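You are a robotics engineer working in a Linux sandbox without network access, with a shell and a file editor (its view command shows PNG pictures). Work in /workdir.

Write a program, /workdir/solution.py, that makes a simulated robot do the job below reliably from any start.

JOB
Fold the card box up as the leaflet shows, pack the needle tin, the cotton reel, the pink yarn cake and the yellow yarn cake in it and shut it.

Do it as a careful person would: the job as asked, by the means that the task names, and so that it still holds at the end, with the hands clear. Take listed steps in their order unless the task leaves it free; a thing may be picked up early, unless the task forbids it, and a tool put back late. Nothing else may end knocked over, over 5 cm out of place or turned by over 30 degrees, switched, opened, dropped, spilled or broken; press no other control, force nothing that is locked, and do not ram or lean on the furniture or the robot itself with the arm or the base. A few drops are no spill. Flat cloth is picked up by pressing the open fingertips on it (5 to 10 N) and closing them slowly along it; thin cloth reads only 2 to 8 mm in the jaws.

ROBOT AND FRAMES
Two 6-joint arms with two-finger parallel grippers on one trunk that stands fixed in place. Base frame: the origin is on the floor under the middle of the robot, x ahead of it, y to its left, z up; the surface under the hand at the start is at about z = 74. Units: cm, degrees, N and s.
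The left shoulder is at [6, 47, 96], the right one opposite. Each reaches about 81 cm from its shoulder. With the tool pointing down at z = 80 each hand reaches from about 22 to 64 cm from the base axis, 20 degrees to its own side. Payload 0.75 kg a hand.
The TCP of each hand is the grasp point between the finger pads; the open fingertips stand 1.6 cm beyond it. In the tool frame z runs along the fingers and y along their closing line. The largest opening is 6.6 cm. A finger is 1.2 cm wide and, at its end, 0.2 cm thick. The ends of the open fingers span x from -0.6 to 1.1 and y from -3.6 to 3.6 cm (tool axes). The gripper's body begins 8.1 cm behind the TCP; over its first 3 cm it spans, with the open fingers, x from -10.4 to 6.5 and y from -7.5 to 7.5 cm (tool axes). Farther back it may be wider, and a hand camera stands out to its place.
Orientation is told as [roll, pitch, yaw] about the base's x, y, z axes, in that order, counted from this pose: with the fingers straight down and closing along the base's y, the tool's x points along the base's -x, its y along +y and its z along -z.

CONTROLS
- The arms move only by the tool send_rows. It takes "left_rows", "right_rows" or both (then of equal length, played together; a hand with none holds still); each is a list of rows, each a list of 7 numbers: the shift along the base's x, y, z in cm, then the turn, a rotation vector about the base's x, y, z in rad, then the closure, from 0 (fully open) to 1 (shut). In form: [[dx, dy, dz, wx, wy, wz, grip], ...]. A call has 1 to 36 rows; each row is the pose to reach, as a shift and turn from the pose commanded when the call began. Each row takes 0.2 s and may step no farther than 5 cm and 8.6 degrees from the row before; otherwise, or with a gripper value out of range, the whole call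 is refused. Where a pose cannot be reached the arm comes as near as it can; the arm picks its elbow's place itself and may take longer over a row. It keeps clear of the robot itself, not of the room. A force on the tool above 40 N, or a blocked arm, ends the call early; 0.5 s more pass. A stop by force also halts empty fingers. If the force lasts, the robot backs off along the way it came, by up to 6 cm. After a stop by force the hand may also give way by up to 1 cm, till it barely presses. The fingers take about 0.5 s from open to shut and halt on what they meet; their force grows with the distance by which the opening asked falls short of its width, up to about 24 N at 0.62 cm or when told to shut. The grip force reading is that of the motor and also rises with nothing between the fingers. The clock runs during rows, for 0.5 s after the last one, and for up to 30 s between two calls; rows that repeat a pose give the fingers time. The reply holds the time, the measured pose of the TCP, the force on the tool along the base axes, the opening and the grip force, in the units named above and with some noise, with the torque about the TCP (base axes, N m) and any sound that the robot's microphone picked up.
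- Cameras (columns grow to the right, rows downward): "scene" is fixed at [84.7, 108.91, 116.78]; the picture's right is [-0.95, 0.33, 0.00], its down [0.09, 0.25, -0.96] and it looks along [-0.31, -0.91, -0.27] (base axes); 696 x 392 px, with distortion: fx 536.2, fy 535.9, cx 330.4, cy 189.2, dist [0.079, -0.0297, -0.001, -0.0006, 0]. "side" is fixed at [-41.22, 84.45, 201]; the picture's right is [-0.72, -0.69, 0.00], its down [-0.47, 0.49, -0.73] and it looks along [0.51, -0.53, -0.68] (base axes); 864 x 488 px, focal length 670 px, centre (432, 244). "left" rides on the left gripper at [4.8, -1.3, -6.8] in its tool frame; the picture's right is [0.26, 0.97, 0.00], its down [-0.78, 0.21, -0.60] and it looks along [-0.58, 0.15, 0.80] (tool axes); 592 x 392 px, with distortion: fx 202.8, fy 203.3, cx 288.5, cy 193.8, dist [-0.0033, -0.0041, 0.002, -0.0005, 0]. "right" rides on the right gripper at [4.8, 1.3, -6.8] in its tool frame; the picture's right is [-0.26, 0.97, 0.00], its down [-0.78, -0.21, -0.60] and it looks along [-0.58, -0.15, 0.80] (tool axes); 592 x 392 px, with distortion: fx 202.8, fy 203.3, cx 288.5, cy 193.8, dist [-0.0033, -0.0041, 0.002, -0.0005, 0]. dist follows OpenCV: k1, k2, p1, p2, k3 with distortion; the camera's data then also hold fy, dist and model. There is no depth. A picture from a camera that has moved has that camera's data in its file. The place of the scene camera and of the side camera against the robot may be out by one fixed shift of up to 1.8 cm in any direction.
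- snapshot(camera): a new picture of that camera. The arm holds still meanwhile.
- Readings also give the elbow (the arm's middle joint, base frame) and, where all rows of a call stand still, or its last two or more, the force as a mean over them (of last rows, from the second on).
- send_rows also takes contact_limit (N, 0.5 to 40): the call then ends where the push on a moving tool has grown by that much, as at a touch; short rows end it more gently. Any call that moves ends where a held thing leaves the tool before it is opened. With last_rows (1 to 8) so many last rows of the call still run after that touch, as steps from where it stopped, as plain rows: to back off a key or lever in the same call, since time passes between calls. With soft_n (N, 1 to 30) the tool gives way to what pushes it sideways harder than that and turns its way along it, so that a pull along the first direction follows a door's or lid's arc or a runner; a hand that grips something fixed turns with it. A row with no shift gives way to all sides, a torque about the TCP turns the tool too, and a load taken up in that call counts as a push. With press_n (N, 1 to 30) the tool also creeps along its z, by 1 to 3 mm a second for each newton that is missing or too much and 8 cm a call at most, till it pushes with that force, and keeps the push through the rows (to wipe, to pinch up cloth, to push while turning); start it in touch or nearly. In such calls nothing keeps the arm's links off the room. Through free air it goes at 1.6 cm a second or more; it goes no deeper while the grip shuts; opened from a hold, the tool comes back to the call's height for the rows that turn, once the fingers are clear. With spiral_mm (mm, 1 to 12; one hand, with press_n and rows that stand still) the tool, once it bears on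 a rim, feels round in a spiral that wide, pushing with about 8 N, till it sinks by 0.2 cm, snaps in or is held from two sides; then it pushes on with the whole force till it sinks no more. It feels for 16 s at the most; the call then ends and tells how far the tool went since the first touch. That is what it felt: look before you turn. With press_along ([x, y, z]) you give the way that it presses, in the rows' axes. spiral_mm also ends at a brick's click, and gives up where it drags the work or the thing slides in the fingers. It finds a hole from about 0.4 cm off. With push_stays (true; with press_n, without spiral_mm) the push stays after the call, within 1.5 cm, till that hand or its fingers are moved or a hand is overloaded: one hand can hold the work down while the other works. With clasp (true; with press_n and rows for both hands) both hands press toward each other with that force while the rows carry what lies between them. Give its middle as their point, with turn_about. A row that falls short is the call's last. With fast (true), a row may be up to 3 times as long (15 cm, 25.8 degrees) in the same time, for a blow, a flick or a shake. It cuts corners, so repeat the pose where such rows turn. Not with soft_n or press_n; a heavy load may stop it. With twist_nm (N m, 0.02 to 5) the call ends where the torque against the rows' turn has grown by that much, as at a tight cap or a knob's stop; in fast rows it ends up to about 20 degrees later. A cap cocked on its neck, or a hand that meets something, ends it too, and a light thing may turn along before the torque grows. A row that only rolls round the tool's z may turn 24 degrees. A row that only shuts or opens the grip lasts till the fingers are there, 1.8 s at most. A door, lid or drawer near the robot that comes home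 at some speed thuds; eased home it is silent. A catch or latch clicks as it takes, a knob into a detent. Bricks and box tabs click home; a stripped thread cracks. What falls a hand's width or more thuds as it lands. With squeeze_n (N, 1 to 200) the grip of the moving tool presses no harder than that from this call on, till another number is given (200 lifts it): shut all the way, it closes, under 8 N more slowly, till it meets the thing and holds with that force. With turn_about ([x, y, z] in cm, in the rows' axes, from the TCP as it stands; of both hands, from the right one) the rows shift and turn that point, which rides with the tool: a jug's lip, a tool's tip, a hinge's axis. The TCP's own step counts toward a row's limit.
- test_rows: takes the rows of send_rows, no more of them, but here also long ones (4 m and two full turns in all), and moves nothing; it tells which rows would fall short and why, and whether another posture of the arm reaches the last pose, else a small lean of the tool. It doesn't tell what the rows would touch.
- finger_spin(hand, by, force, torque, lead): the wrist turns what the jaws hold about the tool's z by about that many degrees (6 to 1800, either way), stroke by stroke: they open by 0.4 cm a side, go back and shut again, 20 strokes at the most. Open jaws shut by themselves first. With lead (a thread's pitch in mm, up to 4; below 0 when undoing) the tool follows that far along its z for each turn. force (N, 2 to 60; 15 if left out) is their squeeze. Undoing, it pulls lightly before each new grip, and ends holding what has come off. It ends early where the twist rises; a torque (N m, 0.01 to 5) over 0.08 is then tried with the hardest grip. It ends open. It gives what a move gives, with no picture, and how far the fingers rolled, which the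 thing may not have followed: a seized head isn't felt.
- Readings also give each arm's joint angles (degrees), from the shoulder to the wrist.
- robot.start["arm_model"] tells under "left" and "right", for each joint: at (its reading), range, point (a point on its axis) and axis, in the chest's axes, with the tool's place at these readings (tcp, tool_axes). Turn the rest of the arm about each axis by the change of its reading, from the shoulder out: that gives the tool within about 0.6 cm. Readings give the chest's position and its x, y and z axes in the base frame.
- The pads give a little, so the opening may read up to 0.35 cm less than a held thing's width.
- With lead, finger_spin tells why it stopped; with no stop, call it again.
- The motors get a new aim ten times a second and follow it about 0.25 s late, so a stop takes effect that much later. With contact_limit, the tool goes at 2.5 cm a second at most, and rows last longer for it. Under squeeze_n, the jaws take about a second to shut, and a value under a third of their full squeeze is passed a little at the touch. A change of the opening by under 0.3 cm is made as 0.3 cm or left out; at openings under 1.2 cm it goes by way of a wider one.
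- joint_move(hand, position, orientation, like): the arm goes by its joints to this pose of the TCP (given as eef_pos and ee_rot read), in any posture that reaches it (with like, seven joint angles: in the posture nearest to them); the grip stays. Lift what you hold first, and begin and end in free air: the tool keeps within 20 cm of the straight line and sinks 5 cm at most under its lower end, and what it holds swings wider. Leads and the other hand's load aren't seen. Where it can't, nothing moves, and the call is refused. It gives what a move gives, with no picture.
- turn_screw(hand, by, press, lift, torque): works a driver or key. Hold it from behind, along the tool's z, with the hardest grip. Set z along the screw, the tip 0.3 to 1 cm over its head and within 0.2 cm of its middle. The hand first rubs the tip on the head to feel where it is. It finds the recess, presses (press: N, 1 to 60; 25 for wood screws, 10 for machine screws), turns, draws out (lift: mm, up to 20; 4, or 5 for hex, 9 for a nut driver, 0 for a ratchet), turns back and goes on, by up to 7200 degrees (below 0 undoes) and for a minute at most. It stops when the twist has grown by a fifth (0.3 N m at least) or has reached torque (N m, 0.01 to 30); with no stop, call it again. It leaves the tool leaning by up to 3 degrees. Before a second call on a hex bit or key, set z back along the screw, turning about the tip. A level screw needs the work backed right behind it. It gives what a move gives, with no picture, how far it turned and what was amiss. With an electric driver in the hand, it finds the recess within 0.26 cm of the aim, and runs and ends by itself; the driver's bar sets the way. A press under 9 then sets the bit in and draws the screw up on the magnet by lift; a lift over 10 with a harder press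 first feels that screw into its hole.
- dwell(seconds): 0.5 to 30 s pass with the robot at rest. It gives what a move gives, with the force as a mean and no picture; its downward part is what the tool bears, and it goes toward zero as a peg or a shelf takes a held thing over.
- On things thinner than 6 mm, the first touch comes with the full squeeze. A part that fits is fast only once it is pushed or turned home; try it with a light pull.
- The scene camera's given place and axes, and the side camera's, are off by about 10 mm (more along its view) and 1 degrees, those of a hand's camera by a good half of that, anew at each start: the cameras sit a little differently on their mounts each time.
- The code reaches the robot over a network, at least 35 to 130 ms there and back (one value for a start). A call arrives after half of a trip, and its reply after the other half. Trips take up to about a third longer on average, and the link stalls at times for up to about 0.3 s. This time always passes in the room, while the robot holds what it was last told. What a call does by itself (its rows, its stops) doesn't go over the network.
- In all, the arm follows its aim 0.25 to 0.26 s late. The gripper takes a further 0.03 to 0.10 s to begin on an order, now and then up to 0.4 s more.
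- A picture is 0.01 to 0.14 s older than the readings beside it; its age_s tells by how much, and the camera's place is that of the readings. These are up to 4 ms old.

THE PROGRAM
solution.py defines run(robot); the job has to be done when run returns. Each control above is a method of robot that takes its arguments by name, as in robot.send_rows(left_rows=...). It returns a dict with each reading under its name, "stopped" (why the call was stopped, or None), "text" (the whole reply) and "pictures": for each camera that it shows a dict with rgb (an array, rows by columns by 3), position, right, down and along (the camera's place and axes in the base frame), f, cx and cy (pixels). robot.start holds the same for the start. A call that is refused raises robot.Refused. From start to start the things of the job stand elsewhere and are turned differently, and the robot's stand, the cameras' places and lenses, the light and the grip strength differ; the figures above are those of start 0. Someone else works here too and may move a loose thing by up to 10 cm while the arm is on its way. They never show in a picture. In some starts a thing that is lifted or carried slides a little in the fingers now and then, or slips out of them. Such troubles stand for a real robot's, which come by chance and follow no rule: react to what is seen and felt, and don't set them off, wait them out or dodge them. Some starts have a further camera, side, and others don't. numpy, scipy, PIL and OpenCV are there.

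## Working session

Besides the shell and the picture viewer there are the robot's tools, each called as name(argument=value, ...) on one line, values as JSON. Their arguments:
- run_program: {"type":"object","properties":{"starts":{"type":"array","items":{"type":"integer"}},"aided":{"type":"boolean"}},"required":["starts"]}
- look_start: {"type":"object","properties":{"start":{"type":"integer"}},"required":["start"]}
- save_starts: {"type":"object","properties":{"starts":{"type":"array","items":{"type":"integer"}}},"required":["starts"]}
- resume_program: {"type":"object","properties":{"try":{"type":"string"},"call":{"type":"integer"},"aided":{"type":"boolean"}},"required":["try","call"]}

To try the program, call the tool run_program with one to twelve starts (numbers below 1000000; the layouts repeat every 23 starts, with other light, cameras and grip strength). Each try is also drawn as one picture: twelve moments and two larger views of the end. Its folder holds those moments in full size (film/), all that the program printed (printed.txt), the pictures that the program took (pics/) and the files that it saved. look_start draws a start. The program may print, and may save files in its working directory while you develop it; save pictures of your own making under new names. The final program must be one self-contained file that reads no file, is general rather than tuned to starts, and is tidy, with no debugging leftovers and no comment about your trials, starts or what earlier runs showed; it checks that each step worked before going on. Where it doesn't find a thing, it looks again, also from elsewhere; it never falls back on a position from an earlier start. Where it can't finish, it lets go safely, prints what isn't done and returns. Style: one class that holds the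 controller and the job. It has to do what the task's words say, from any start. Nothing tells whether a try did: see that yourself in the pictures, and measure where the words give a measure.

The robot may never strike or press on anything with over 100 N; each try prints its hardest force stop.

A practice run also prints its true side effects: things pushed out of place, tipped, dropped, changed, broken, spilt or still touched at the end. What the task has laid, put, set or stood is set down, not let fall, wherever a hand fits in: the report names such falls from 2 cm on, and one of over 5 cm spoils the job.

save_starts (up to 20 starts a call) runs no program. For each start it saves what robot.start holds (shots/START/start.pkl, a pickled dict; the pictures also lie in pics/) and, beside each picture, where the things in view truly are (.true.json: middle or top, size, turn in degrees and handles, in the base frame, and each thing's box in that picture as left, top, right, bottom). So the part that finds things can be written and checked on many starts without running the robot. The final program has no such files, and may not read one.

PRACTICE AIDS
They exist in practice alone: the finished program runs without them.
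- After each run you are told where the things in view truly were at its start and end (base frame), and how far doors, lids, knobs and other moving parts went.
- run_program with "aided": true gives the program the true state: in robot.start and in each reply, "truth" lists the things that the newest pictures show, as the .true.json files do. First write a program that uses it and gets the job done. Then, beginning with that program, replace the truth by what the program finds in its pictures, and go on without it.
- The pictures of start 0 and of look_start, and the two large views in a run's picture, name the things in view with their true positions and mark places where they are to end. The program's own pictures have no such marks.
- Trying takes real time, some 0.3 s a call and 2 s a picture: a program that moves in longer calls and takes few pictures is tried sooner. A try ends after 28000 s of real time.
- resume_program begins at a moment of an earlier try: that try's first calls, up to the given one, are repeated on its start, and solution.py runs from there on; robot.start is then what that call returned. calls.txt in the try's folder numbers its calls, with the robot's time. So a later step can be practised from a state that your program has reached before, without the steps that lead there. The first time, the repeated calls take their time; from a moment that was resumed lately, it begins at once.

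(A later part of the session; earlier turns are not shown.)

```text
truly, at the end (base frame, cm): card box middle [39.2, 0.3, 74.1], turned 180.0 degrees; needle tin middle [36.6, -3.2, 75.2], turned 180.0 degrees; card box inside top [39.2, 0.2, 74.3], turned 180.0 degrees; cotton reel middle [43.2, -3.1, 75.4], turned 127.0 degrees; pink yarn cake middle [36.2, 3.2, 75.5], turned 73.0 degrees; yellow yarn cake middle [42.5, 2.9, 75.5], turned -17.0 degrees; card box wall top middle [39.3, 8.7, 79.5], turned to 82.2 degrees (shut 90.0, open 0.0); card box front wall middle [39.3, 9.0, 76.8], turned to 89.5 degrees (shut 90.0, open 0.0); card box inner wall middle [39.3, 8.3, 76.9], turned to 97.0 degrees (shut 90.0, open 0.0); card box lid flap middle [39.3, 7.9, 77.2], turned to 87.2 degrees (shut 90.0, open 0.0); card box left front ear middle [44.5, 8.7, 76.8], turned to 89.6 degrees (shut 90.0, open 0.0); card box right front ear middle [34.0, 8.7, 76.8], turned to 89.6 degrees (shut 90.0, open 0.0); card box lid middle [39.2, -0.4, 79.4], turned to 92.6 degrees (shut 90.0, open 0.0); card box back wall middle [39.2, -8.4, 76.8], turned to 87.7 degrees (shut 90.0, open 0.0); card box right back ear middle [34.0, -8.0, 76.8], turned to 89.7 degrees (shut 90.0, open 0.0); card box left back ear middle [44.5, -8.0, 76.8], turned to 89.5 degrees (shut 90.0, open 0.0)
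truly, parts that move: card box back wall turns from 90 (shut) to 0 (open) degrees: -0 at the start, -0.5 to 90.5 on the way, 87.7 at the end; card box right back ear turns from 90 (shut) to 0 (open) degrees: 0 at the start, -25.2 to 155.7 on the way, 89.7 at the end; card box right side turns from 90 (shut) to 0 (open) degrees: -0 at the start, -0 to 145.4 on the way, 88.8 at the end; card box lid turns from 90 (shut) to 0 (open) degrees: 0 at the start, -1.5 to 92.6 on the way, 92.6 at the end; card box right lid wing turns from 90 (shut) to 0 (open) degrees: 0 at the start, 0 to 157.9 on the way, 93.3 at the end; card box left back ear turns from 90 (shut) to 0 (open) degrees: 0 at the start, -27.9 to 156.6 on the way, 89.5 at the end; card box left side turns from 90 (shut) to 0 (open) degrees: -0 at the start, -0 to 146.9 on the way, 89.5 at the end; card box left lid wing turns from 90 (shut) to 0 (open) degrees: 0 at the start, 0 to 165.3 on the way, 98 at the end
The box is folded, packed and shut.
t=967 front wall=89.5 wall top=82.2 inner wall=97.0 back wall=87.7 lid=92.6 flap=87.2 side+1=89.5 front ear+1=89.6 back ear+1=89.5 wing+1=98.0 side-1=88.8 front ear-1=89.6 back ear-1=89.7 wing-1=93.3

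start 7: the program ran to its end; ended at 1032 s after 492 calls; force stops 0; side effects: none; picture: runs/088_start7/film.png
truly, at the start (base frame, cm): card box middle [44.6, 0.3, 74.1], turned 165.0 degrees; needle tin middle [41.3, -40.2, 74.9], turned -38.0 degrees; card box inside top [44.6, 0.1, 74.3], turned 165.0 degrees; cotton reel middle [61.6, -49.1, 75.1], turned -64.0 degrees; pink yarn cake middle [56.4, 37.5, 75.2], turned -92.0 degrees; yellow yarn cake middle [36.2, 40.5, 75.2], turned -41.0 degrees; card box right front ear middle [37.0, 13.9, 74.1], turned to -0.0 degrees (shut 90.0, open 0.0); card box wall top middle [48.2, 14.1, 74.1], turned to -0.0 degrees (shut 90.0, open 0.0); card box inner wall middle [49.0, 17.0, 74.1], turned to -0.0 degrees (shut 90.0, open 0.0); card box front wall middle [47.5, 11.2, 74.1], turned to -0.0 degrees (shut 90.0, open 0.0); card box right side middle [34.1, 3.0, 74.1], turned to -0.0 degrees (shut 90.0, open 0.0); card box right back ear middle [31.3, -7.9, 74.1], turned to 0.0 degrees (shut 90.0, open 0.0); card box right lid wing middle [29.5, -19.0, 74.1], turned to 0.0 degrees (shut 90.0, open 0.0); card box back wall middle [41.7, -10.7, 74.1], turned to -0.0 degrees (shut 90.0, open 0.0); card box lid middle [39.0, -21.1, 74.1], turned to 0.0 degrees (shut 90.0, open 0.0); card box left front ear middle [57.9, 8.4, 74.1], turned to -0.0 degrees (shut 90.0, open 0.0)
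truly, at the end (base frame, cm): card box middle [39.4, 0.6, 74.1], turned -180.0 degrees; card box inside top [39.4, 0.4, 74.3], turned -180.0 degrees; cotton reel middle [43.5, -2.8, 75.4], turned -60.0 degrees; pink yarn cake middle [36.3, 2.8, 75.5], turned -81.0 degrees; yellow yarn cake middle [42.9, 3.0, 75.5], turned -30.0 degrees; card box wall top middle [39.4, 9.0, 79.5], turned to 85.9 degrees (shut 90.0, open 0.0); card box front wall middle [39.4, 9.3, 76.8], turned to 89.5 degrees (shut 90.0, open 0.0); card box inner wall middle [39.4, 8.6, 76.9], turned to 93.3 degrees (shut 90.0, open 0.0); card box lid flap middle [39.4, 8.1, 77.2], turned to 87.2 degrees (shut 90.0, open 0.0); card box left front ear middle [44.6, 9.0, 76.8], turned to 89.6 degrees (shut 90.0, open 0.0); card box right front ear middle [34.1, 8.9, 76.8], turned to 89.6 degrees (shut 90.0, open 0.0); card box lid middle [39.4, -0.1, 79.4], turned to 92.6 degrees (shut 90.0, open 0.0); card box back wall middle [39.5, -8.2, 76.8], turned to 87.7 degrees (shut 90.0, open 0.0); card box left back ear middle [44.7, -7.7, 76.8], turned to 89.5 degrees (shut 90.0, open 0.0); card box right back ear middle [34.3, -7.8, 76.8], turned to 89.6 degrees (shut 90.0, open 0.0); card box left lid wing middle [46.9, 0.3, 77.4], turned to 96.6 degrees (shut 90.0, open 0.0)
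truly, parts that move: card box right front ear turns from 90 (shut) to 0 (open) degrees: -0 at the start, -40.5 to 155.8 on the way, 89.6 at the end; card box wall top turns from 90 (shut) to 0 (open) degrees: -0 at the start, -0.1 to 97.7 on the way, 85.9 at the end; card box inner wall turns from 90 (shut) to 0 (open) degrees: -0 at the start, -0 to 109.6 on the way, 93.3 at the end; card box front wall turns from 90 (shut) to 0 (open) degrees: -0 at the start, -0.1 to 90.5 on the way, 89.5 at the end; card box right side turns from 90 (shut) to 0 (open) degrees: -0 at the start, -0 to 149.8 on the way, 89.7 at the end; card box right back ear turns from 90 (shut) to 0 (open) degrees: 0 at the start, -40.4 to 155.7 on the way, 89.6 at the end; card box right lid wing turns from 90 (shut) to 0 (open) degrees: 0 at the start, 0 to 159.7 on the way, 94.5 at the end; card box back wall turns from 90 (shut) to 0 (open) degrees: -0 at the start, -0.6 to 90.5 on the way, 87.7 at the end
The box is folded, packed and shut.
t=1032 front wall=89.5 wall top=85.9 inner wall=93.3 back wall=87.7 lid=92.6 flap=87.2 side+1=89.7 front ear+1=89.6 back ear+1=89.5 wing+1=96.6 side-1=89.7 front ear-1=89.6 back ear-1=89.6 wing-1=94.5

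start 8: the program ran to its end; ended at 947 s after 450 calls; force stops 0; side effects: none; picture: runs/088_start8/film.png
truly, at the start (base frame, cm): card box middle [37.1, -7.4, 74.1], turned 3.0 degrees; needle tin middle [38.4, -37.9, 74.9], turned -144.0 degrees; card box inside top [37.1, -7.2, 74.3], turned 3.0 degrees; cotton reel middle [26.9, -43.0, 75.1], turned -108.0 degrees; pink yarn cake middle [34.9, 33.6, 75.2], turned -70.0 degrees; yellow yarn cake middle [40.0, 47.9, 75.2], turned 56.0 degrees; card box inner wall middle [38.0, -24.6, 74.1], turned to -0.0 degrees (shut 90.0, open 0.0); card box wall top middle [37.9, -21.7, 74.1], turned to -0.0 degrees (shut 90.0, open 0.0); card box right front ear middle [48.5, -18.1, 74.1], turned to -0.0 degrees (shut 90.0, open 0.0); card box front wall middle [37.7, -18.7, 74.1], turned to -0.0 degrees (shut 90.0, open 0.0); card box lid middle [36.0, 14.7, 74.1], turned to 0.0 degrees (shut 90.0, open 0.0); card box left lid wing middle [26.2, 14.5, 74.1], turned to 0.0 degrees (shut 90.0, open 0.0); card box back wall middle [36.5, 3.9, 74.1], turned to -0.0 degrees (shut 90.0, open 0.0); card box left back ear middle [25.7, 3.3, 74.1], turned to 0.0 degrees (shut 90.0, open 0.0); card box lid flap middle [35.4, 25.0, 74.1], turned to 0.0 degrees (shut 90.0, open 0.0); card box right lid wing middle [45.7, 15.6, 74.1], turned to 0.0 degrees (shut 90.0, open 0.0)
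truly, at the end (base frame, cm): card box middle [39.1, -0.3, 74.1], turned 1.0 degrees; needle tin middle [36.6, -3.8, 75.2], turned -179.0 degrees; card box inside top [39.1, -0.2, 74.3], turned 1.0 degrees; cotton reel middle [43.5, -3.4, 75.4], turned -119.0 degrees; pink yarn cake middle [36.2, 2.5, 75.5], turned -57.0 degrees; yellow yarn cake middle [42.3, 2.6, 75.5], turned 82.0 degrees; card box wall top middle [39.2, -8.7, 79.5], turned to 85.7 degrees (shut 90.0, open 0.0); card box front wall middle [39.2, -9.0, 76.8], turned to 89.5 degrees (shut 90.0, open 0.0); card box inner wall middle [39.2, -8.3, 76.9], turned to 93.5 degrees (shut 90.0, open 0.0); card box lid flap middle [39.2, -7.9, 77.2], turned to 87.3 degrees (shut 90.0, open 0.0); card box left front ear middle [33.9, -8.7, 76.8], turned to 89.6 degrees (shut 90.0, open 0.0); card box right front ear middle [44.4, -8.6, 76.8], turned to 89.6 degrees (shut 90.0, open 0.0); card box lid middle [39.1, 0.4, 79.4], turned to 92.5 degrees (shut 90.0, open 0.0); card box back wall middle [39.0, 8.4, 76.8], turned to 87.6 degrees (shut 90.0, open 0.0); card box left back ear middle [33.8, 8.0, 76.8], turned to 89.5 degrees (shut 90.0, open 0.0); card box right back ear middle [44.3, 8.1, 76.8], turned to 89.5 degrees (shut 90.0, open 0.0)
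truly, parts that move: card box inner wall turns from 90 (shut) to 0 (open) degrees: -0 at the start, -0 to 109.9 on the way, 93.5 at the end; card box wall top turns from 90 (shut) to 0 (open) degrees: -0 at the start, -0.1 to 97.7 on the way, 85.7 at the end; card box right front ear turns from 90 (shut) to 0 (open) degrees: -0 at the start, -38.8 to 154.9 on the way, 89.6 at the end; card box front wall turns from 90 (shut) to 0 (open) degrees: -0 at the start, -0.1 to 90.5 on the way, 89.5 at the end; card box lid turns from 90 (shut) to 0 (open) degrees: 0 at the start, -1.5 to 92.5 on the way, 92.5 at the end; card box left lid wing turns from 90 (shut) to 0 (open) degrees: 0 at the start, 0 to 160.2 on the way, 94.8 at the end; card box back wall turns from 90 (shut) to 0 (open) degrees: -0 at the start, -0.4 to 90.5 on the way, 87.6 at the end; card box left back ear turns from 90 (shut) to 0 (open) degrees: 0 at the start, -28.4 to 156.1 on the way, 89.5 at the end
[399] MISHAP until:775 | act:1398 | pick_up:1367 the yellow yarn cake is not between the fingers
The box is folded, packed and shut.
t=947 front wall=89.5 wall top=85.7 inner wall=93.5 back wall=87.6 lid=92.5 flap=87.3 side+1=89.5 front ear+1=89.6 back ear+1=89.5 wing+1=95.7 side-1=89.5 front ear-1=89.6 back ear-1=89.5 wing-1=94.8

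start 9: the program ran to its end; ended at 1065 s after 484 calls; force stops 0; side effects: none; picture: runs/088_start9/film.png
truly, at the start (base frame, cm): card box middle [34.3, -6.3, 74.1], turned -36.0 degrees; needle tin middle [36.0, -35.1, 74.9], turned 119.0 degrees; card box inside top [34.4, -6.1, 74.3], turned -36.0 degrees; cotton reel middle [58.5, -22.2, 75.1], turned -101.0 degrees; pink yarn cake middle [42.9, 34.2, 75.2], turned 32.0 degrees; yellow yarn cake middle [42.4, 55.5, 75.2], turned -6.0 degrees; card box left lid wing middle [39.6, 17.6, 74.1], turned to 0.0 degrees (shut 90.0, open 0.0); card box front wall middle [27.6, -15.4, 74.1], turned to -0.0 degrees (shut 90.0, open 0.0); card box wall top middle [25.8, -17.8, 74.1], turned to -0.0 degrees (shut 90.0, open 0.0); card box left back ear middle [32.2, 9.2, 74.1], turned to 0.0 degrees (shut 90.0, open 0.0); card box left front ear middle [18.9, -9.0, 74.1], turned to -0.0 degrees (shut 90.0, open 0.0); card box inner wall middle [24.1, -20.2, 74.1], turned to 0.0 degrees (shut 90.0, open 0.0); card box lid middle [47.3, 11.6, 74.1], turned to 0.0 degrees (shut 90.0, open 0.0); card box left side middle [25.5, 0.1, 74.1], turned to -0.0 degrees (shut 90.0, open 0.0); card box right front ear middle [36.4, -21.7, 74.1], turned to -0.0 degrees (shut 90.0, open 0.0); card box lid flap middle [53.4, 20.0, 74.1], turned to 0.0 degrees (shut 90.0, open 0.0)
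truly, at the end (base frame, cm): card box middle [39.3, -0.4, 74.1], turned 0.0 degrees; needle tin middle [37.1, -3.9, 75.2], turned 0.0 degrees; card box inside top [39.3, -0.3, 74.3], turned 0.0 degrees; cotton reel middle [43.1, -3.7, 75.4], turned 11.0 degrees; pink yarn cake middle [36.1, 2.3, 75.5], turned 39.0 degrees; yellow yarn cake middle [42.6, 2.1, 75.5], turned 25.0 degrees; card box wall top middle [39.3, -8.8, 79.5], turned to 85.5 degrees (shut 90.0, open 0.0); card box front wall middle [39.3, -9.1, 76.8], turned to 89.5 degrees (shut 90.0, open 0.0); card box inner wall middle [39.3, -8.4, 76.9], turned to 93.7 degrees (shut 90.0, open 0.0); card box lid flap middle [39.3, -8.0, 77.2], turned to 87.3 degrees (shut 90.0, open 0.0); card box left front ear middle [34.0, -8.8, 76.8], turned to 89.6 degrees (shut 90.0, open 0.0); card box right front ear middle [44.5, -8.8, 76.8], turned to 89.6 degrees (shut 90.0, open 0.0); card box lid middle [39.3, 0.3, 79.4], turned to 92.5 degrees (shut 90.0, open 0.0); card box back wall middle [39.3, 8.3, 76.8], turned to 87.7 degrees (shut 90.0, open 0.0); card box left back ear middle [34.1, 7.9, 76.8], turned to 89.7 degrees (shut 90.0, open 0.0); card box right back ear middle [44.5, 7.9, 76.8], turned to 89.6 degrees (shut 90.0, open 0.0)
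truly, parts that move: card box left lid wing turns from 90 (shut) to 0 (open) degrees: 0 at the start, 0 to 160.5 on the way, 95.3 at the end; card box front wall turns from 90 (shut) to 0 (open) degrees: -0 at the start, -0.1 to 90.5 on the way, 89.5 at the end; card box wall top turns from 90 (shut) to 0 (open) degrees: -0 at the start, -0.1 to 97.9 on the way, 85.5 at the end; card box left back ear turns from 90 (shut) to 0 (open) degrees: 0 at the start, -22.6 to 155.8 on the way, 89.7 at the end; card box left front ear turns from 90 (shut) to 0 (open) degrees: -0 at the start, -22.6 to 155.7 on the way, 89.6 at the end; card box inner wall turns from 90 (shut) to 0 (open) degrees: 0 at the start, 0 to 109.7 on the way, 93.7 at the end; card box lid turns from 90 (shut) to 0 (open) degrees: 0 at the start, -1.5 to 92.5 on the way, 92.5 at the end; card box left side turns from 90 (shut) to 0 (open) degrees: -0 at the start, -0 to 144.4 on the way, 90.1 at the end
[373] MISHAP until:775 | act:1398 | pick_up:1367 the needle tin is not between the fingers
[403] MISHAP until:775 | act:1398 | pick_up:1363 | go:354 | move:293 the wrist would have to turn right round
The box is folded, packed and shut.
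t=1065 front wall=89.5 wall top=85.5 inner wall=93.7 back wall=87.7 lid=92.5 flap=87.3 side+1=89.5 front ear+1=89.6 back ear+1=89.6 wing+1=96.3 side-1=90.1 front ear-1=89.6 back ear-1=89.7 wing-1=95.3

start 22: the program ran to its end; ended at 1017 s after 468 calls; force stops 0; side effects: none; picture: runs/088_start22/film.png
truly, at the start (base frame, cm): card box middle [37.8, -3.7, 74.1], turned 6.0 degrees; needle tin middle [51.7, -31.6, 74.9], turned 37.0 degrees; card box inside top [37.8, -3.5, 74.3], turned 6.0 degrees; cotton reel middle [25.4, -32.7, 75.1], turned 152.0 degrees; pink yarn cake middle [54.2, 33.6, 75.2], turned -103.0 degrees; yellow yarn cake middle [45.9, 42.2, 75.2], turned -101.0 degrees; card box lid middle [35.4, 18.3, 74.1], turned to 0.0 degrees (shut 90.0, open 0.0); card box back wall middle [36.6, 7.6, 74.1], turned to -0.0 degrees (shut 90.0, open 0.0); card box left lid wing middle [25.7, 17.6, 74.1], turned to 0.0 degrees (shut 90.0, open 0.0); card box left back ear middle [25.9, 6.4, 74.1], turned to 0.0 degrees (shut 90.0, open 0.0); card box right lid wing middle [45.1, 19.7, 74.1], turned to 0.0 degrees (shut 90.0, open 0.0); card box right back ear middle [47.3, 8.7, 74.1], turned to 0.0 degrees (shut 90.0, open 0.0); card box left side middle [27.1, -4.8, 74.1], turned to -0.0 degrees (shut 90.0, open 0.0); card box lid flap middle [34.3, 28.6, 74.1], turned to 0.0 degrees (shut 90.0, open 0.0); card box left front ear middle [28.3, -16.0, 74.1], turned to -0.0 degrees (shut 90.0, open 0.0); card box front wall middle [39.1, -14.9, 74.1], turned to -0.0 degrees (shut 90.0, open 0.0)
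truly, at the end (base frame, cm): card box middle [39.9, -1.2, 74.1], turned -1.0 degrees; needle tin middle [37.0, -4.9, 75.2], turned 179.0 degrees; card box inside top [39.9, -1.0, 74.3], turned -1.0 degrees; pink yarn cake middle [36.9, 1.2, 75.5], turned -145.0 degrees; yellow yarn cake middle [43.1, 1.2, 75.5], turned -96.0 degrees; card box wall top middle [39.7, -9.5, 79.5], turned to 83.6 degrees (shut 90.0, open 0.0); card box front wall middle [39.7, -9.9, 76.8], turned to 89.5 degrees (shut 90.0, open 0.0); card box inner wall middle [39.8, -9.1, 76.9], turned to 95.6 degrees (shut 90.0, open 0.0); card box lid flap middle [39.8, -8.7, 77.2], turned to 87.3 degrees (shut 90.0, open 0.0); card box right front ear middle [45.0, -9.6, 76.8], turned to 89.6 degrees (shut 90.0, open 0.0); card box left front ear middle [34.5, -9.4, 76.8], turned to 89.6 degrees (shut 90.0, open 0.0); card box lid middle [40.0, -0.5, 79.4], turned to 92.4 degrees (shut 90.0, open 0.0); card box back wall middle [40.1, 7.6, 76.8], turned to 87.6 degrees (shut 90.0, open 0.0); card box left back ear middle [34.9, 7.3, 76.8], turned to 89.5 degrees (shut 90.0, open 0.0); card box right back ear middle [45.4, 7.0, 76.8], turned to 89.5 degrees (shut 90.0, open 0.0); card box right lid wing middle [47.4, -1.0, 77.4], turned to 97.4 degrees (shut 90.0, open 0.0)
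truly, parts that move: card box lid turns from 90 (shut) to 0 (open) degrees: 0 at the start, -1.8 to 92.4 on the way, 92.4 at the end; card box back wall turns from 90 (shut) to 0 (open) degrees: -0 at the start, -0.6 to 90.5 on the way, 87.6 at the end; card box left lid wing turns from 90 (shut) to 0 (open) degrees: 0 at the start, 0 to 160.6 on the way, 95.4 at the end; card box left back ear turns from 90 (shut) to 0 (open) degrees: 0 at the start, -27.9 to 156.2 on the way, 89.5 at the end; card box right lid wing turns from 90 (shut) to 0 (open) degrees: 0 at the start, 0 to 165.2 on the way, 97.4 at the end; card box right back ear turns from 90 (shut) to 0 (open) degrees: 0 at the start, -29.6 to 155.9 on the way, 89.5 at the end; card box left side turns from 90 (shut) to 0 (open) degrees: -0 at the start, -0 to 146.5 on the way, 88.9 at the end; card box lid flap turns from 90 (shut) to 0 (open) degrees: 0 at the start, 0 to 130.2 on the way, 87.3 at the end
[56] MISHAP until:775 | put_aside:901 | pick_up:1367 the pink yarn cake is not between the fingers
The box is folded, packed and shut.
t=1017 front wall=89.5 wall top=83.6 inner wall=95.6 back wall=87.6 lid=92.4 flap=87.3 side+1=89.5 front ear+1=89.6 back ear+1=89.5 wing+1=97.4 side-1=88.9 front ear-1=89.6 back ear-1=89.5 wing-1=95.4

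start 12: the program ran to its end; ended at 584 s after 297 calls; force stops 0; side effects: none; picture: runs/088_start12/film.png
truly, at the start (base frame, cm): card box middle [41.5, -0.7, 74.1], turned 23.0 degrees; needle tin middle [42.6, -35.3, 74.9], turned 62.0 degrees; card box inside top [41.4, -0.6, 74.3], turned 23.0 degrees; cotton reel middle [50.9, -46.1, 75.1], turned -140.0 degrees; pink yarn cake middle [48.8, 33.5, 75.2], turned 65.0 degrees; yellow yarn cake middle [65.1, 24.0, 75.2], turned 110.0 degrees; card box back wall middle [37.0, 9.7, 74.1], turned to -0.0 degrees (shut 90.0, open 0.0); card box lid middle [32.7, 19.6, 74.1], turned to -0.0 degrees (shut 90.0, open 0.0); card box left back ear middle [27.1, 5.3, 74.1], turned to 0.0 degrees (shut 90.0, open 0.0); card box left lid wing middle [23.6, 16.0, 74.1], turned to 0.0 degrees (shut 90.0, open 0.0); card box right lid wing middle [41.5, 23.8, 74.1], turned to 0.0 degrees (shut 90.0, open 0.0); card box right back ear middle [46.9, 13.9, 74.1], turned to 0.0 degrees (shut 90.0, open 0.0); card box lid flap middle [28.6, 29.1, 74.1], turned to 0.0 degrees (shut 90.0, open 0.0); card box left side middle [31.5, -5.0, 74.1], turned to -0.0 degrees (shut 90.0, open 0.0); card box left front ear middle [36.0, -15.4, 74.1], turned to -0.0 degrees (shut 90.0, open 0.0); card box right side middle [51.4, 3.5, 74.1], turned to -0.0 degrees (shut 90.0, open 0.0)
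truly, at the end (base frame, cm): card box middle [39.5, -1.4, 74.1], turned 2.0 degrees; needle tin middle [42.6, -35.3, 74.9], turned 62.0 degrees; card box inside top [39.5, -1.3, 74.3], turned 2.0 degrees; cotton reel middle [50.9, -46.1, 75.1], turned -140.0 degrees; pink yarn cake middle [48.3, 42.0, 75.2], turned 65.0 degrees; yellow yarn cake middle [65.1, 24.0, 75.2], turned 110.0 degrees; card box left back ear middle [33.9, 6.8, 77.0], turned to 88.2 degrees (shut 90.0, open 0.0); card box right back ear middle [44.6, 7.1, 76.9], turned to 89.2 degrees (shut 90.0, open 0.0); card box inner wall middle [39.9, -10.9, 79.8], turned to 66.0 degrees (shut 90.0, open 0.0); card box wall top middle [40.0, -13.4, 78.6], turned to 43.7 degrees (shut 90.0, open 0.0); card box back wall middle [39.1, 9.9, 74.1], turned to -0.0 degrees (shut 90.0, open 0.0); card box left side middle [31.2, -1.7, 76.8], turned to 86.4 degrees (shut 90.0, open 0.0); card box right side middle [47.8, -1.1, 76.8], turned to 87.8 degrees (shut 90.0, open 0.0); card box right front ear middle [45.2, -9.6, 76.9], turned to 88.6 degrees (shut 90.0, open 0.0); card box front wall middle [39.9, -11.8, 76.2], turned to 50.8 degrees (shut 90.0, open 0.0); card box left front ear middle [34.4, -10.0, 77.0], turned to 88.5 degrees (shut 90.0, open 0.0)
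truly, parts that move: card box back wall turns from 90 (shut) to 0 (open) degrees: -0 at the start, -0.4 to 0.5 on the way, -0 at the end; card box lid turns from 90 (shut) to 0 (open) degrees: -0 at the start, -0.6 to 0.1 on the way, -0 at the end; card box left back ear turns from 90 (shut) to 0 (open) degrees: 0 at the start, -27.9 to 156.1 on the way, 88.2 at the end; card box left lid wing turns from 90 (shut) to 0 (open) degrees: 0 at the start, 0 to 0.5 on the way, 0.4 at the end; card box right lid wing turns from 90 (shut) to 0 (open) degrees: 0 at the start, 0 to 0.5 on the way, 0.4 at the end; card box right back ear turns from 90 (shut) to 0 (open) degrees: 0 at the start, -27.9 to 156.1 on the way, 89.2 at the end; card box lid flap turns from 90 (shut) to 0 (open) degrees: 0 at the start, 0 to 0.1 on the way, 0.1 at the end; card box left side turns from 90 (shut) to 0 (open) degrees: -0 at the start, -0 to 146.7 on the way, 86.4 at the end
[293] MISHAP run:1489 | f:1586 | lock_front_wall:1177 | until:778 it did not work in several tries
Not done, as it did not work in several tries: lock the front wall, fold the back wall, fold the far wing, fold the near wing, fold the flap, pack the needle tin, pack the cotton reel, pack the pink yarn cake, pack the yellow yarn cake, shut the lid
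t=584 front wall=50.8 wall top=43.7 inner wall=66.0 side+1=87.8 front ear+1=88.6 back ear+1=89.2 side-1=86.4 front ear-1=88.5 back ear-1=88.2

start 16: the program ran to its end; ended at 961 s after 450 calls; force stops 0; side effects: none; picture: runs/088_start16/film.png
truly, at the start (base frame, cm): card box middle [34.5, -7.6, 74.1], turned 6.0 degrees; needle tin middle [30.8, -47.4, 74.9], turned -91.0 degrees; card box inside top [34.4, -7.5, 74.3], turned 6.0 degrees; cotton reel middle [52.3, -47.3, 75.1], turned 37.0 degrees; pink yarn cake middle [37.8, 38.3, 75.2], turned -174.0 degrees; yellow yarn cake middle [56.1, 28.6, 75.2], turned 143.0 degrees; card box inner wall middle [36.2, -24.8, 74.1], turned to -0.0 degrees (shut 90.0, open 0.0); card box wall top middle [35.9, -21.9, 74.1], turned to -0.0 degrees (shut 90.0, open 0.0); card box right front ear middle [46.3, -17.8, 74.1], turned to -0.0 degrees (shut 90.0, open 0.0); card box front wall middle [35.6, -18.9, 74.1], turned to -0.0 degrees (shut 90.0, open 0.0); card box left front ear middle [24.8, -19.9, 74.1], turned to -0.0 degrees (shut 90.0, open 0.0); card box right side middle [45.2, -6.6, 74.1], turned to -0.0 degrees (shut 90.0, open 0.0); card box back wall middle [33.3, 3.6, 74.1], turned to -0.0 degrees (shut 90.0, open 0.0); card box left back ear middle [22.6, 2.5, 74.1], turned to 0.0 degrees (shut 90.0, open 0.0); card box lid middle [32.2, 14.4, 74.1], turned to 0.0 degrees (shut 90.0, open 0.0); card box left lid wing middle [22.5, 13.7, 74.1], turned to 0.0 degrees (shut 90.0, open 0.0)
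truly, at the end (base frame, cm): card box middle [39.8, -0.9, 74.1], turned 0.0 degrees; needle tin middle [37.1, -4.4, 75.2], turned 180.0 degrees; card box inside top [39.8, -0.7, 74.3], turned 0.0 degrees; cotton reel middle [44.1, -4.0, 75.4], turned 37.0 degrees; pink yarn cake middle [36.7, 1.9, 75.5], turned -159.0 degrees; yellow yarn cake middle [42.6, 1.7, 75.5], turned 148.0 degrees; card box wall top middle [39.8, -9.2, 79.5], turned to 84.1 degrees (shut 90.0, open 0.0); card box front wall middle [39.8, -9.6, 76.8], turned to 89.5 degrees (shut 90.0, open 0.0); card box inner wall middle [39.8, -8.9, 76.9], turned to 95.1 degrees (shut 90.0, open 0.0); card box lid flap middle [39.8, -8.4, 77.1], turned to 86.9 degrees (shut 90.0, open 0.0); card box left front ear middle [34.6, -9.2, 76.8], turned to 89.6 degrees (shut 90.0, open 0.0); card box right front ear middle [45.0, -9.3, 76.8], turned to 89.6 degrees (shut 90.0, open 0.0); card box lid middle [39.9, -0.2, 79.4], turned to 92.8 degrees (shut 90.0, open 0.0); card box back wall middle [39.9, 7.9, 76.8], turned to 87.7 degrees (shut 90.0, open 0.0); card box left back ear middle [34.7, 7.5, 76.8], turned to 89.5 degrees (shut 90.0, open 0.0); card box right back ear middle [45.1, 7.4, 76.8], turned to 89.5 degrees (shut 90.0, open 0.0)
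truly, parts that move: card box inner wall turns from 90 (shut) to 0 (open) degrees: -0 at the start, -0 to 109.3 on the way, 95.1 at the end; card box wall top turns from 90 (shut) to 0 (open) degrees: -0 at the start, -0 to 97.6 on the way, 84.1 at the end; card box right front ear turns from 90 (shut) to 0 (open) degrees: -0 at the start, -50.1 to 155 on the way, 89.6 at the end; card box front wall turns from 90 (shut) to 0 (open) degrees: -0 at the start, -0.1 to 90.5 on the way, 89.5 at the end; card box left front ear turns from 90 (shut) to 0 (open) degrees: -0 at the start, -26 to 156.4 on the way, 89.6 at the end; card box right side turns from 90 (shut) to 0 (open) degrees: -0 at the start, -0 to 153.1 on the way, 90.4 at the end; card box back wall turns from 90 (shut) to 0 (open) degrees: -0 at the start, -0.5 to 90.5 on the way, 87.7 at the end; card box left back ear turns from 90 (shut) to 0 (open) degrees: 0 at the start, -26 to 155.8 on the way, 89.5 at the end
The box is folded, packed and shut.
t=961 front wall=89.5 wall top=84.1 inner wall=95.1 back wall=87.7 lid=92.8 flap=86.9 side+1=90.4 front ear+1=89.6 back ear+1=89.5 wing+1=95.2 side-1=89.5 front ear-1=89.6 back ear-1=89.5 wing-1=96.8
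```

```bash
cd /workdir && ls && wc -l prog/*.py && cat prog/a_head.py
```

```text
__pycache__
ba.py
build.sh
cal.pkl
cal.py
cal2.py
clear.py
clr.py
col.py
colsc.py
colsc2.py
colstat.py
crops.py
db.py
db2.py
db3.py
dev.py
drags.py
dry.py
ed.py
edge.py
fing.py
fit.py
geo.py
hm.py
hs.py
hs2.py
kp.py
lay.py
lg.sh
main.py
mk.sh
mkdev.sh
mont.py
outline.pkl
pics
prog
rect.py
runs
shots
solution.py
src
start0
summ.py
t_dbg.py
t_e2.py
t_edge.py
t_in.py
t_lid.py
t_ref.py
t_start.py
tips.py
tops.py
v
vw.py
x1.py
  162 prog/a_head.py
  235 prog/b_motion.py
  368 prog/c_vision.py
  733 prog/d_job.py
 1498 total
"""Fold a card box along its creases, pack four things into it and shut it.

Units are cm, degrees and N.  Moves are given for the fingertips in the box frame: its origin lies
on the table under the middle of the box's floor, y runs toward the lid and x away from the robot.
The hand on the lid's side is the back hand, the other one the front hand.  Where the lid lies to
the right, the frame is a mirror image and the hands swap their parts.
"""
import re
from collections import namedtuple
from functools import partial
from types import SimpleNamespace

import cv2
import numpy as np
from scipy.ndimage import map_coordinates
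from scipy.spatial.transform import Rotation

# The arms.
HANDS = {'left': 1, 'right': -1}
SHOULDER = {'left': np.array([6.0, 47.0, 96.0]), 'right': np.array([6.0, -47.0, 96.0])}
ELBOW_OFFSET, LINK, WRIST_TO_TCP = 5.95, 30.0, 19.98
WRIST_REACH = 58.3
JOINT_LOW = np.array([-174, -103, 3, -174, -104, -172.5])
JOINT_HIGH = np.array([174, 69, 177, 174, 125, 172.5])
JOINT_STIFFNESS = np.array([50, 330, 300, 12, 42, 12.0])  # N m / rad
JOINT_FRICTION = np.array([0.25, 0.23, 0.24, 0.1, 0.11, 0.22])  # lag that it causes, unloaded
GEAR_FRICTION = np.array([0.3, 0.42, 0.35, 0.2, 0.2, 0.2])  # further lag, as a part of the load's
OFFSET_SPREAD = np.array([1.2, 0.7, 0.8, 2.0, 1.5, 2.5])  # how wrong a joint's reading may be
MOUNT_SPREAD = np.array([0.4, 0.4, 0.4, 0.8, 0.8, 0.8])  # the same for a hand camera's mount
TOOL_DOWN = np.diag([-1.0, 1.0, -1.0])
FINGERTIP = np.array([0.36, 0.0, 1.63])
OPEN = 6.6

# The work place, in the base frame with y counted toward the lid.
TABLE_HEIGHT = 74.0
NEAR_X, FAR_X = 37.7, 39.7
FOLDING_Y, LID_Y, PACKING_Y = -2.3, -12.0, 0.0
WORK_AREA = np.array([[20.0, -30.0], [55.5, 36.0]])
# Places to look from, for the left hand: fingertip, then the arguments of lean().
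SURVEY = [((47, 40, 20), (0, 0, 180)), ((38, 24, 18), (0, 0, 90)), ((42, 8, 14), (0, 0, 135)),
          ((33, 2, 20), (0, 0, 200)), ((38, -2, 14), (90, 35, 180)), ((40, 10, 16), (90, 25, 260)),
          ((34, 26, 22), (0, 0, 180)), ((30, 42, 20), (0, 0, 180))]
SEARCH = [((36, 34, 22), (0, 0, 180)), ((50, 32, 20), (0, 0, 165)), ((50, 48, 20), (0, 0, 180)),
          ((30, 48, 20), (0, 0, 180)), ((28, 24, 20), (0, 0, 180)), ((40, 12, 22), (0, 0, 180))]

# The things, in the order of packing.  Colours are log(red / green) and log(green / blue) against
# the table's; a slot is a place in the box, with y counted toward the hand that packs it.
Thing = namedtuple('Thing', 'length width height grip redness yellowness slot')
THINGS = {'needle tin': Thing(7.0, 3.0, 1.8, 3.0, (-2, -0.15), (-0.3, 0.2), (-2.5, 3.5)),
          'cotton reel': Thing(4.0, 4.0, 2.3, 3.7, (0.05, 0.3), (0.17, 0.47), (4.3, 3.0)),
          'pink yarn cake': Thing(4.8, 4.8, 2.4, 4.7, (0.42, 2), (-0.6, 0.1), (-3.2, 2.7)),
          'yellow yarn cake': Thing(4.8, 4.8, 2.4, 4.7, (0.05, 0.4), (0.42, 2), (3.2, 2.7))}

# A fingertip place, a tool orientation, an opening and a force to exert; None keeps what is set.
Way = namedtuple('Way', 'tip tool opening push', defaults=(None,) * 4)
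NO_PUSH = np.zeros(3)
INSIDE, OUTSIDE = 1, -1
COMPASS = np.array([(np.cos(a), np.sin(a), 0) for a in np.radians(np.arange(0, 360, 15))])


def vec(*values):
    return np.array(values, float)


def unit(v):
    return v / np.maximum(np.linalg.norm(v, axis=-1, keepdims=True), 1e-9)


def sind(angle):
    return np.sin(np.radians(angle))


def cosd(angle):
    return np.cos(np.radians(angle))


def heading(v):
    return np.degrees(np.arctan2(v[1], v[0]))


def wrapped(angle):
    return (angle + 180) % 360 - 180


def rot(x=0.0, y=0.0, z=0.0):
    """The rotation matrix of a rotation vector."""
    return cv2.Rodrigues(np.radians(vec(x, y, z)))[0]


def turn_between(first, second):
    return Rotation.from_matrix(second @ first.T).as_rotvec(degrees=True)


def lean(toward, tilt, camera):
    """The tool pointing down, its body tilted toward one heading, its camera toward another."""
    return rot(-tilt * sind(toward), tilt * cosd(toward)) @ rot(z=camera - 180) @ TOOL_DOWN


def robust_step(misfit, x, spread, scale, weight=1.0):
    """One step toward the x that keeps misfit(x) small, outliers aside, and x within its spread."""
    error = misfit(x)
    slope = np.column_stack([(misfit(x + e) - error) * 1e3 for e in np.eye(len(x)) * 1e-3])
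    step = np.zeros(len(x))
    for _ in range(8):
        weighted = slope.T * (weight / (scale ** 2 + (error + slope @ step) ** 2))
        covariance = np.linalg.inv(weighted @ slope + np.diag(spread ** -2.0))
        step = -covariance @ (weighted @ error + x / spread ** 2)
    return x + step, np.sqrt(np.diag(covariance))


def panel(parent, crease, outward, corners):
    """A panel of the flat blank, with points along its rim and the rim's direction at each."""
    corners = np.array(corners, float)
    if cv2.contourArea(corners.astype(np.float32), oriented=True) < 0:
        corners = corners[::-1]
    rim, along = [], []
    for start, end in zip(corners, np.roll(corners, -1, axis=0)):
        count = int(np.linalg.norm(end - start) / 0.6) + 1
        rim += [[*(start + (end - start) * (i + 0.5) / count), 0] for i in range(count)]
        along += [[*unit(end - start), 0]] * count
    return SimpleNamespace(parent=parent, crease=vec(*crease, 0), rim=np.array(rim),
                           along=np.array(along), axis=np.cross(vec(*outward, 0), vec(0, 0, 1)))


def blank():
    """The panels of the blank, parents first.  Paired ones carry the sign of their x."""
    def across(parent, crease, *half):
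        outward = (0, np.sign(half[-1][1] - crease))
        return panel(parent, (0, crease), outward, [*half, *[(-x, y) for x, y in half[::-1]]])

    panels = {
        'floor': across(None, -8.66, (8.15, -8.66), (8.15, 8.66)),
        'front wall': across('floor', -8.66, (8.15, -8.66), (8.15, -13.98)),
        'wall top': across('front wall', -13.98, (7.75, -13.98), (7.75, -14.64)),
        'inner wall': across('wall top', -14.64, (7.75, -14.64), (7.75, -19.78), (5.9, -19.78),
                             (5.9, -20.09), (2.9, -20.09), (2.9, -19.78)),
        'back wall': across('floor', 8.66, (8.15, 8.66), (8.15, 13.94)),
        'lid': across('back wall', 13.94, (7.85, 13.94), (7.85, 30.25)),
        'flap': across('lid', 30.25, (7.27, 30.25), (6.07, 34.83))}
    for s in (1, -1):
        panels['side', s] = panel('floor', (s * 8.15, 0), (s, 0), vec(s, 1) * [
            (8.15, -8.31), (13.47, -8.31), (13.47, 8.31), (8.15, 8.31)])
        for end, k in (('front ear', -1), ('back ear', 1)):
            panels[end, s] = panel(('side', s), (0, k * 8.31), (0, k), vec(s, k) * [
                (8.5, 8.31), (13.28, 8.31), (13.28, 12.34), (12.28, 14.35), (8.5, 14.35)])
        panels['wing', s] = panel('lid', (s * 7.7, 0), (s, 0), vec(s, 1) * [
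            (7.7, 14.3), (9.28, 15.1), (10.89, 17.0), (12.22, 19.52), (12.22, 27.91), (7.7, 29.7)])
    return panels


PANELS = blank()
HALF_CARD = 0.14
TRAY_GRIP = vec(0, -8.33, 2.5)
TRAY_FOLDS = {'front wall': 89.5, 'wall top': 85.0, 'inner wall': 95.0,
              **{(name, s): 89.5 for name in ('side', 'front ear', 'back ear') for s in (1, -1)}}
# The lid as it lies open, as it springs back from an attempt to shut it, and shut.
LID_STATES = [{'back wall': 25.0, 'lid': 0.0, 'flap': 70.0},
              {'back wall': 54.0, 'lid': 48.0, 'flap': 60.0},
              {'back wall': 89.0, 'lid': 89.0, 'flap': 90.0}]
LID_PANELS = ('lid', 'flap', ('wing', 1), ('wing', -1))
```

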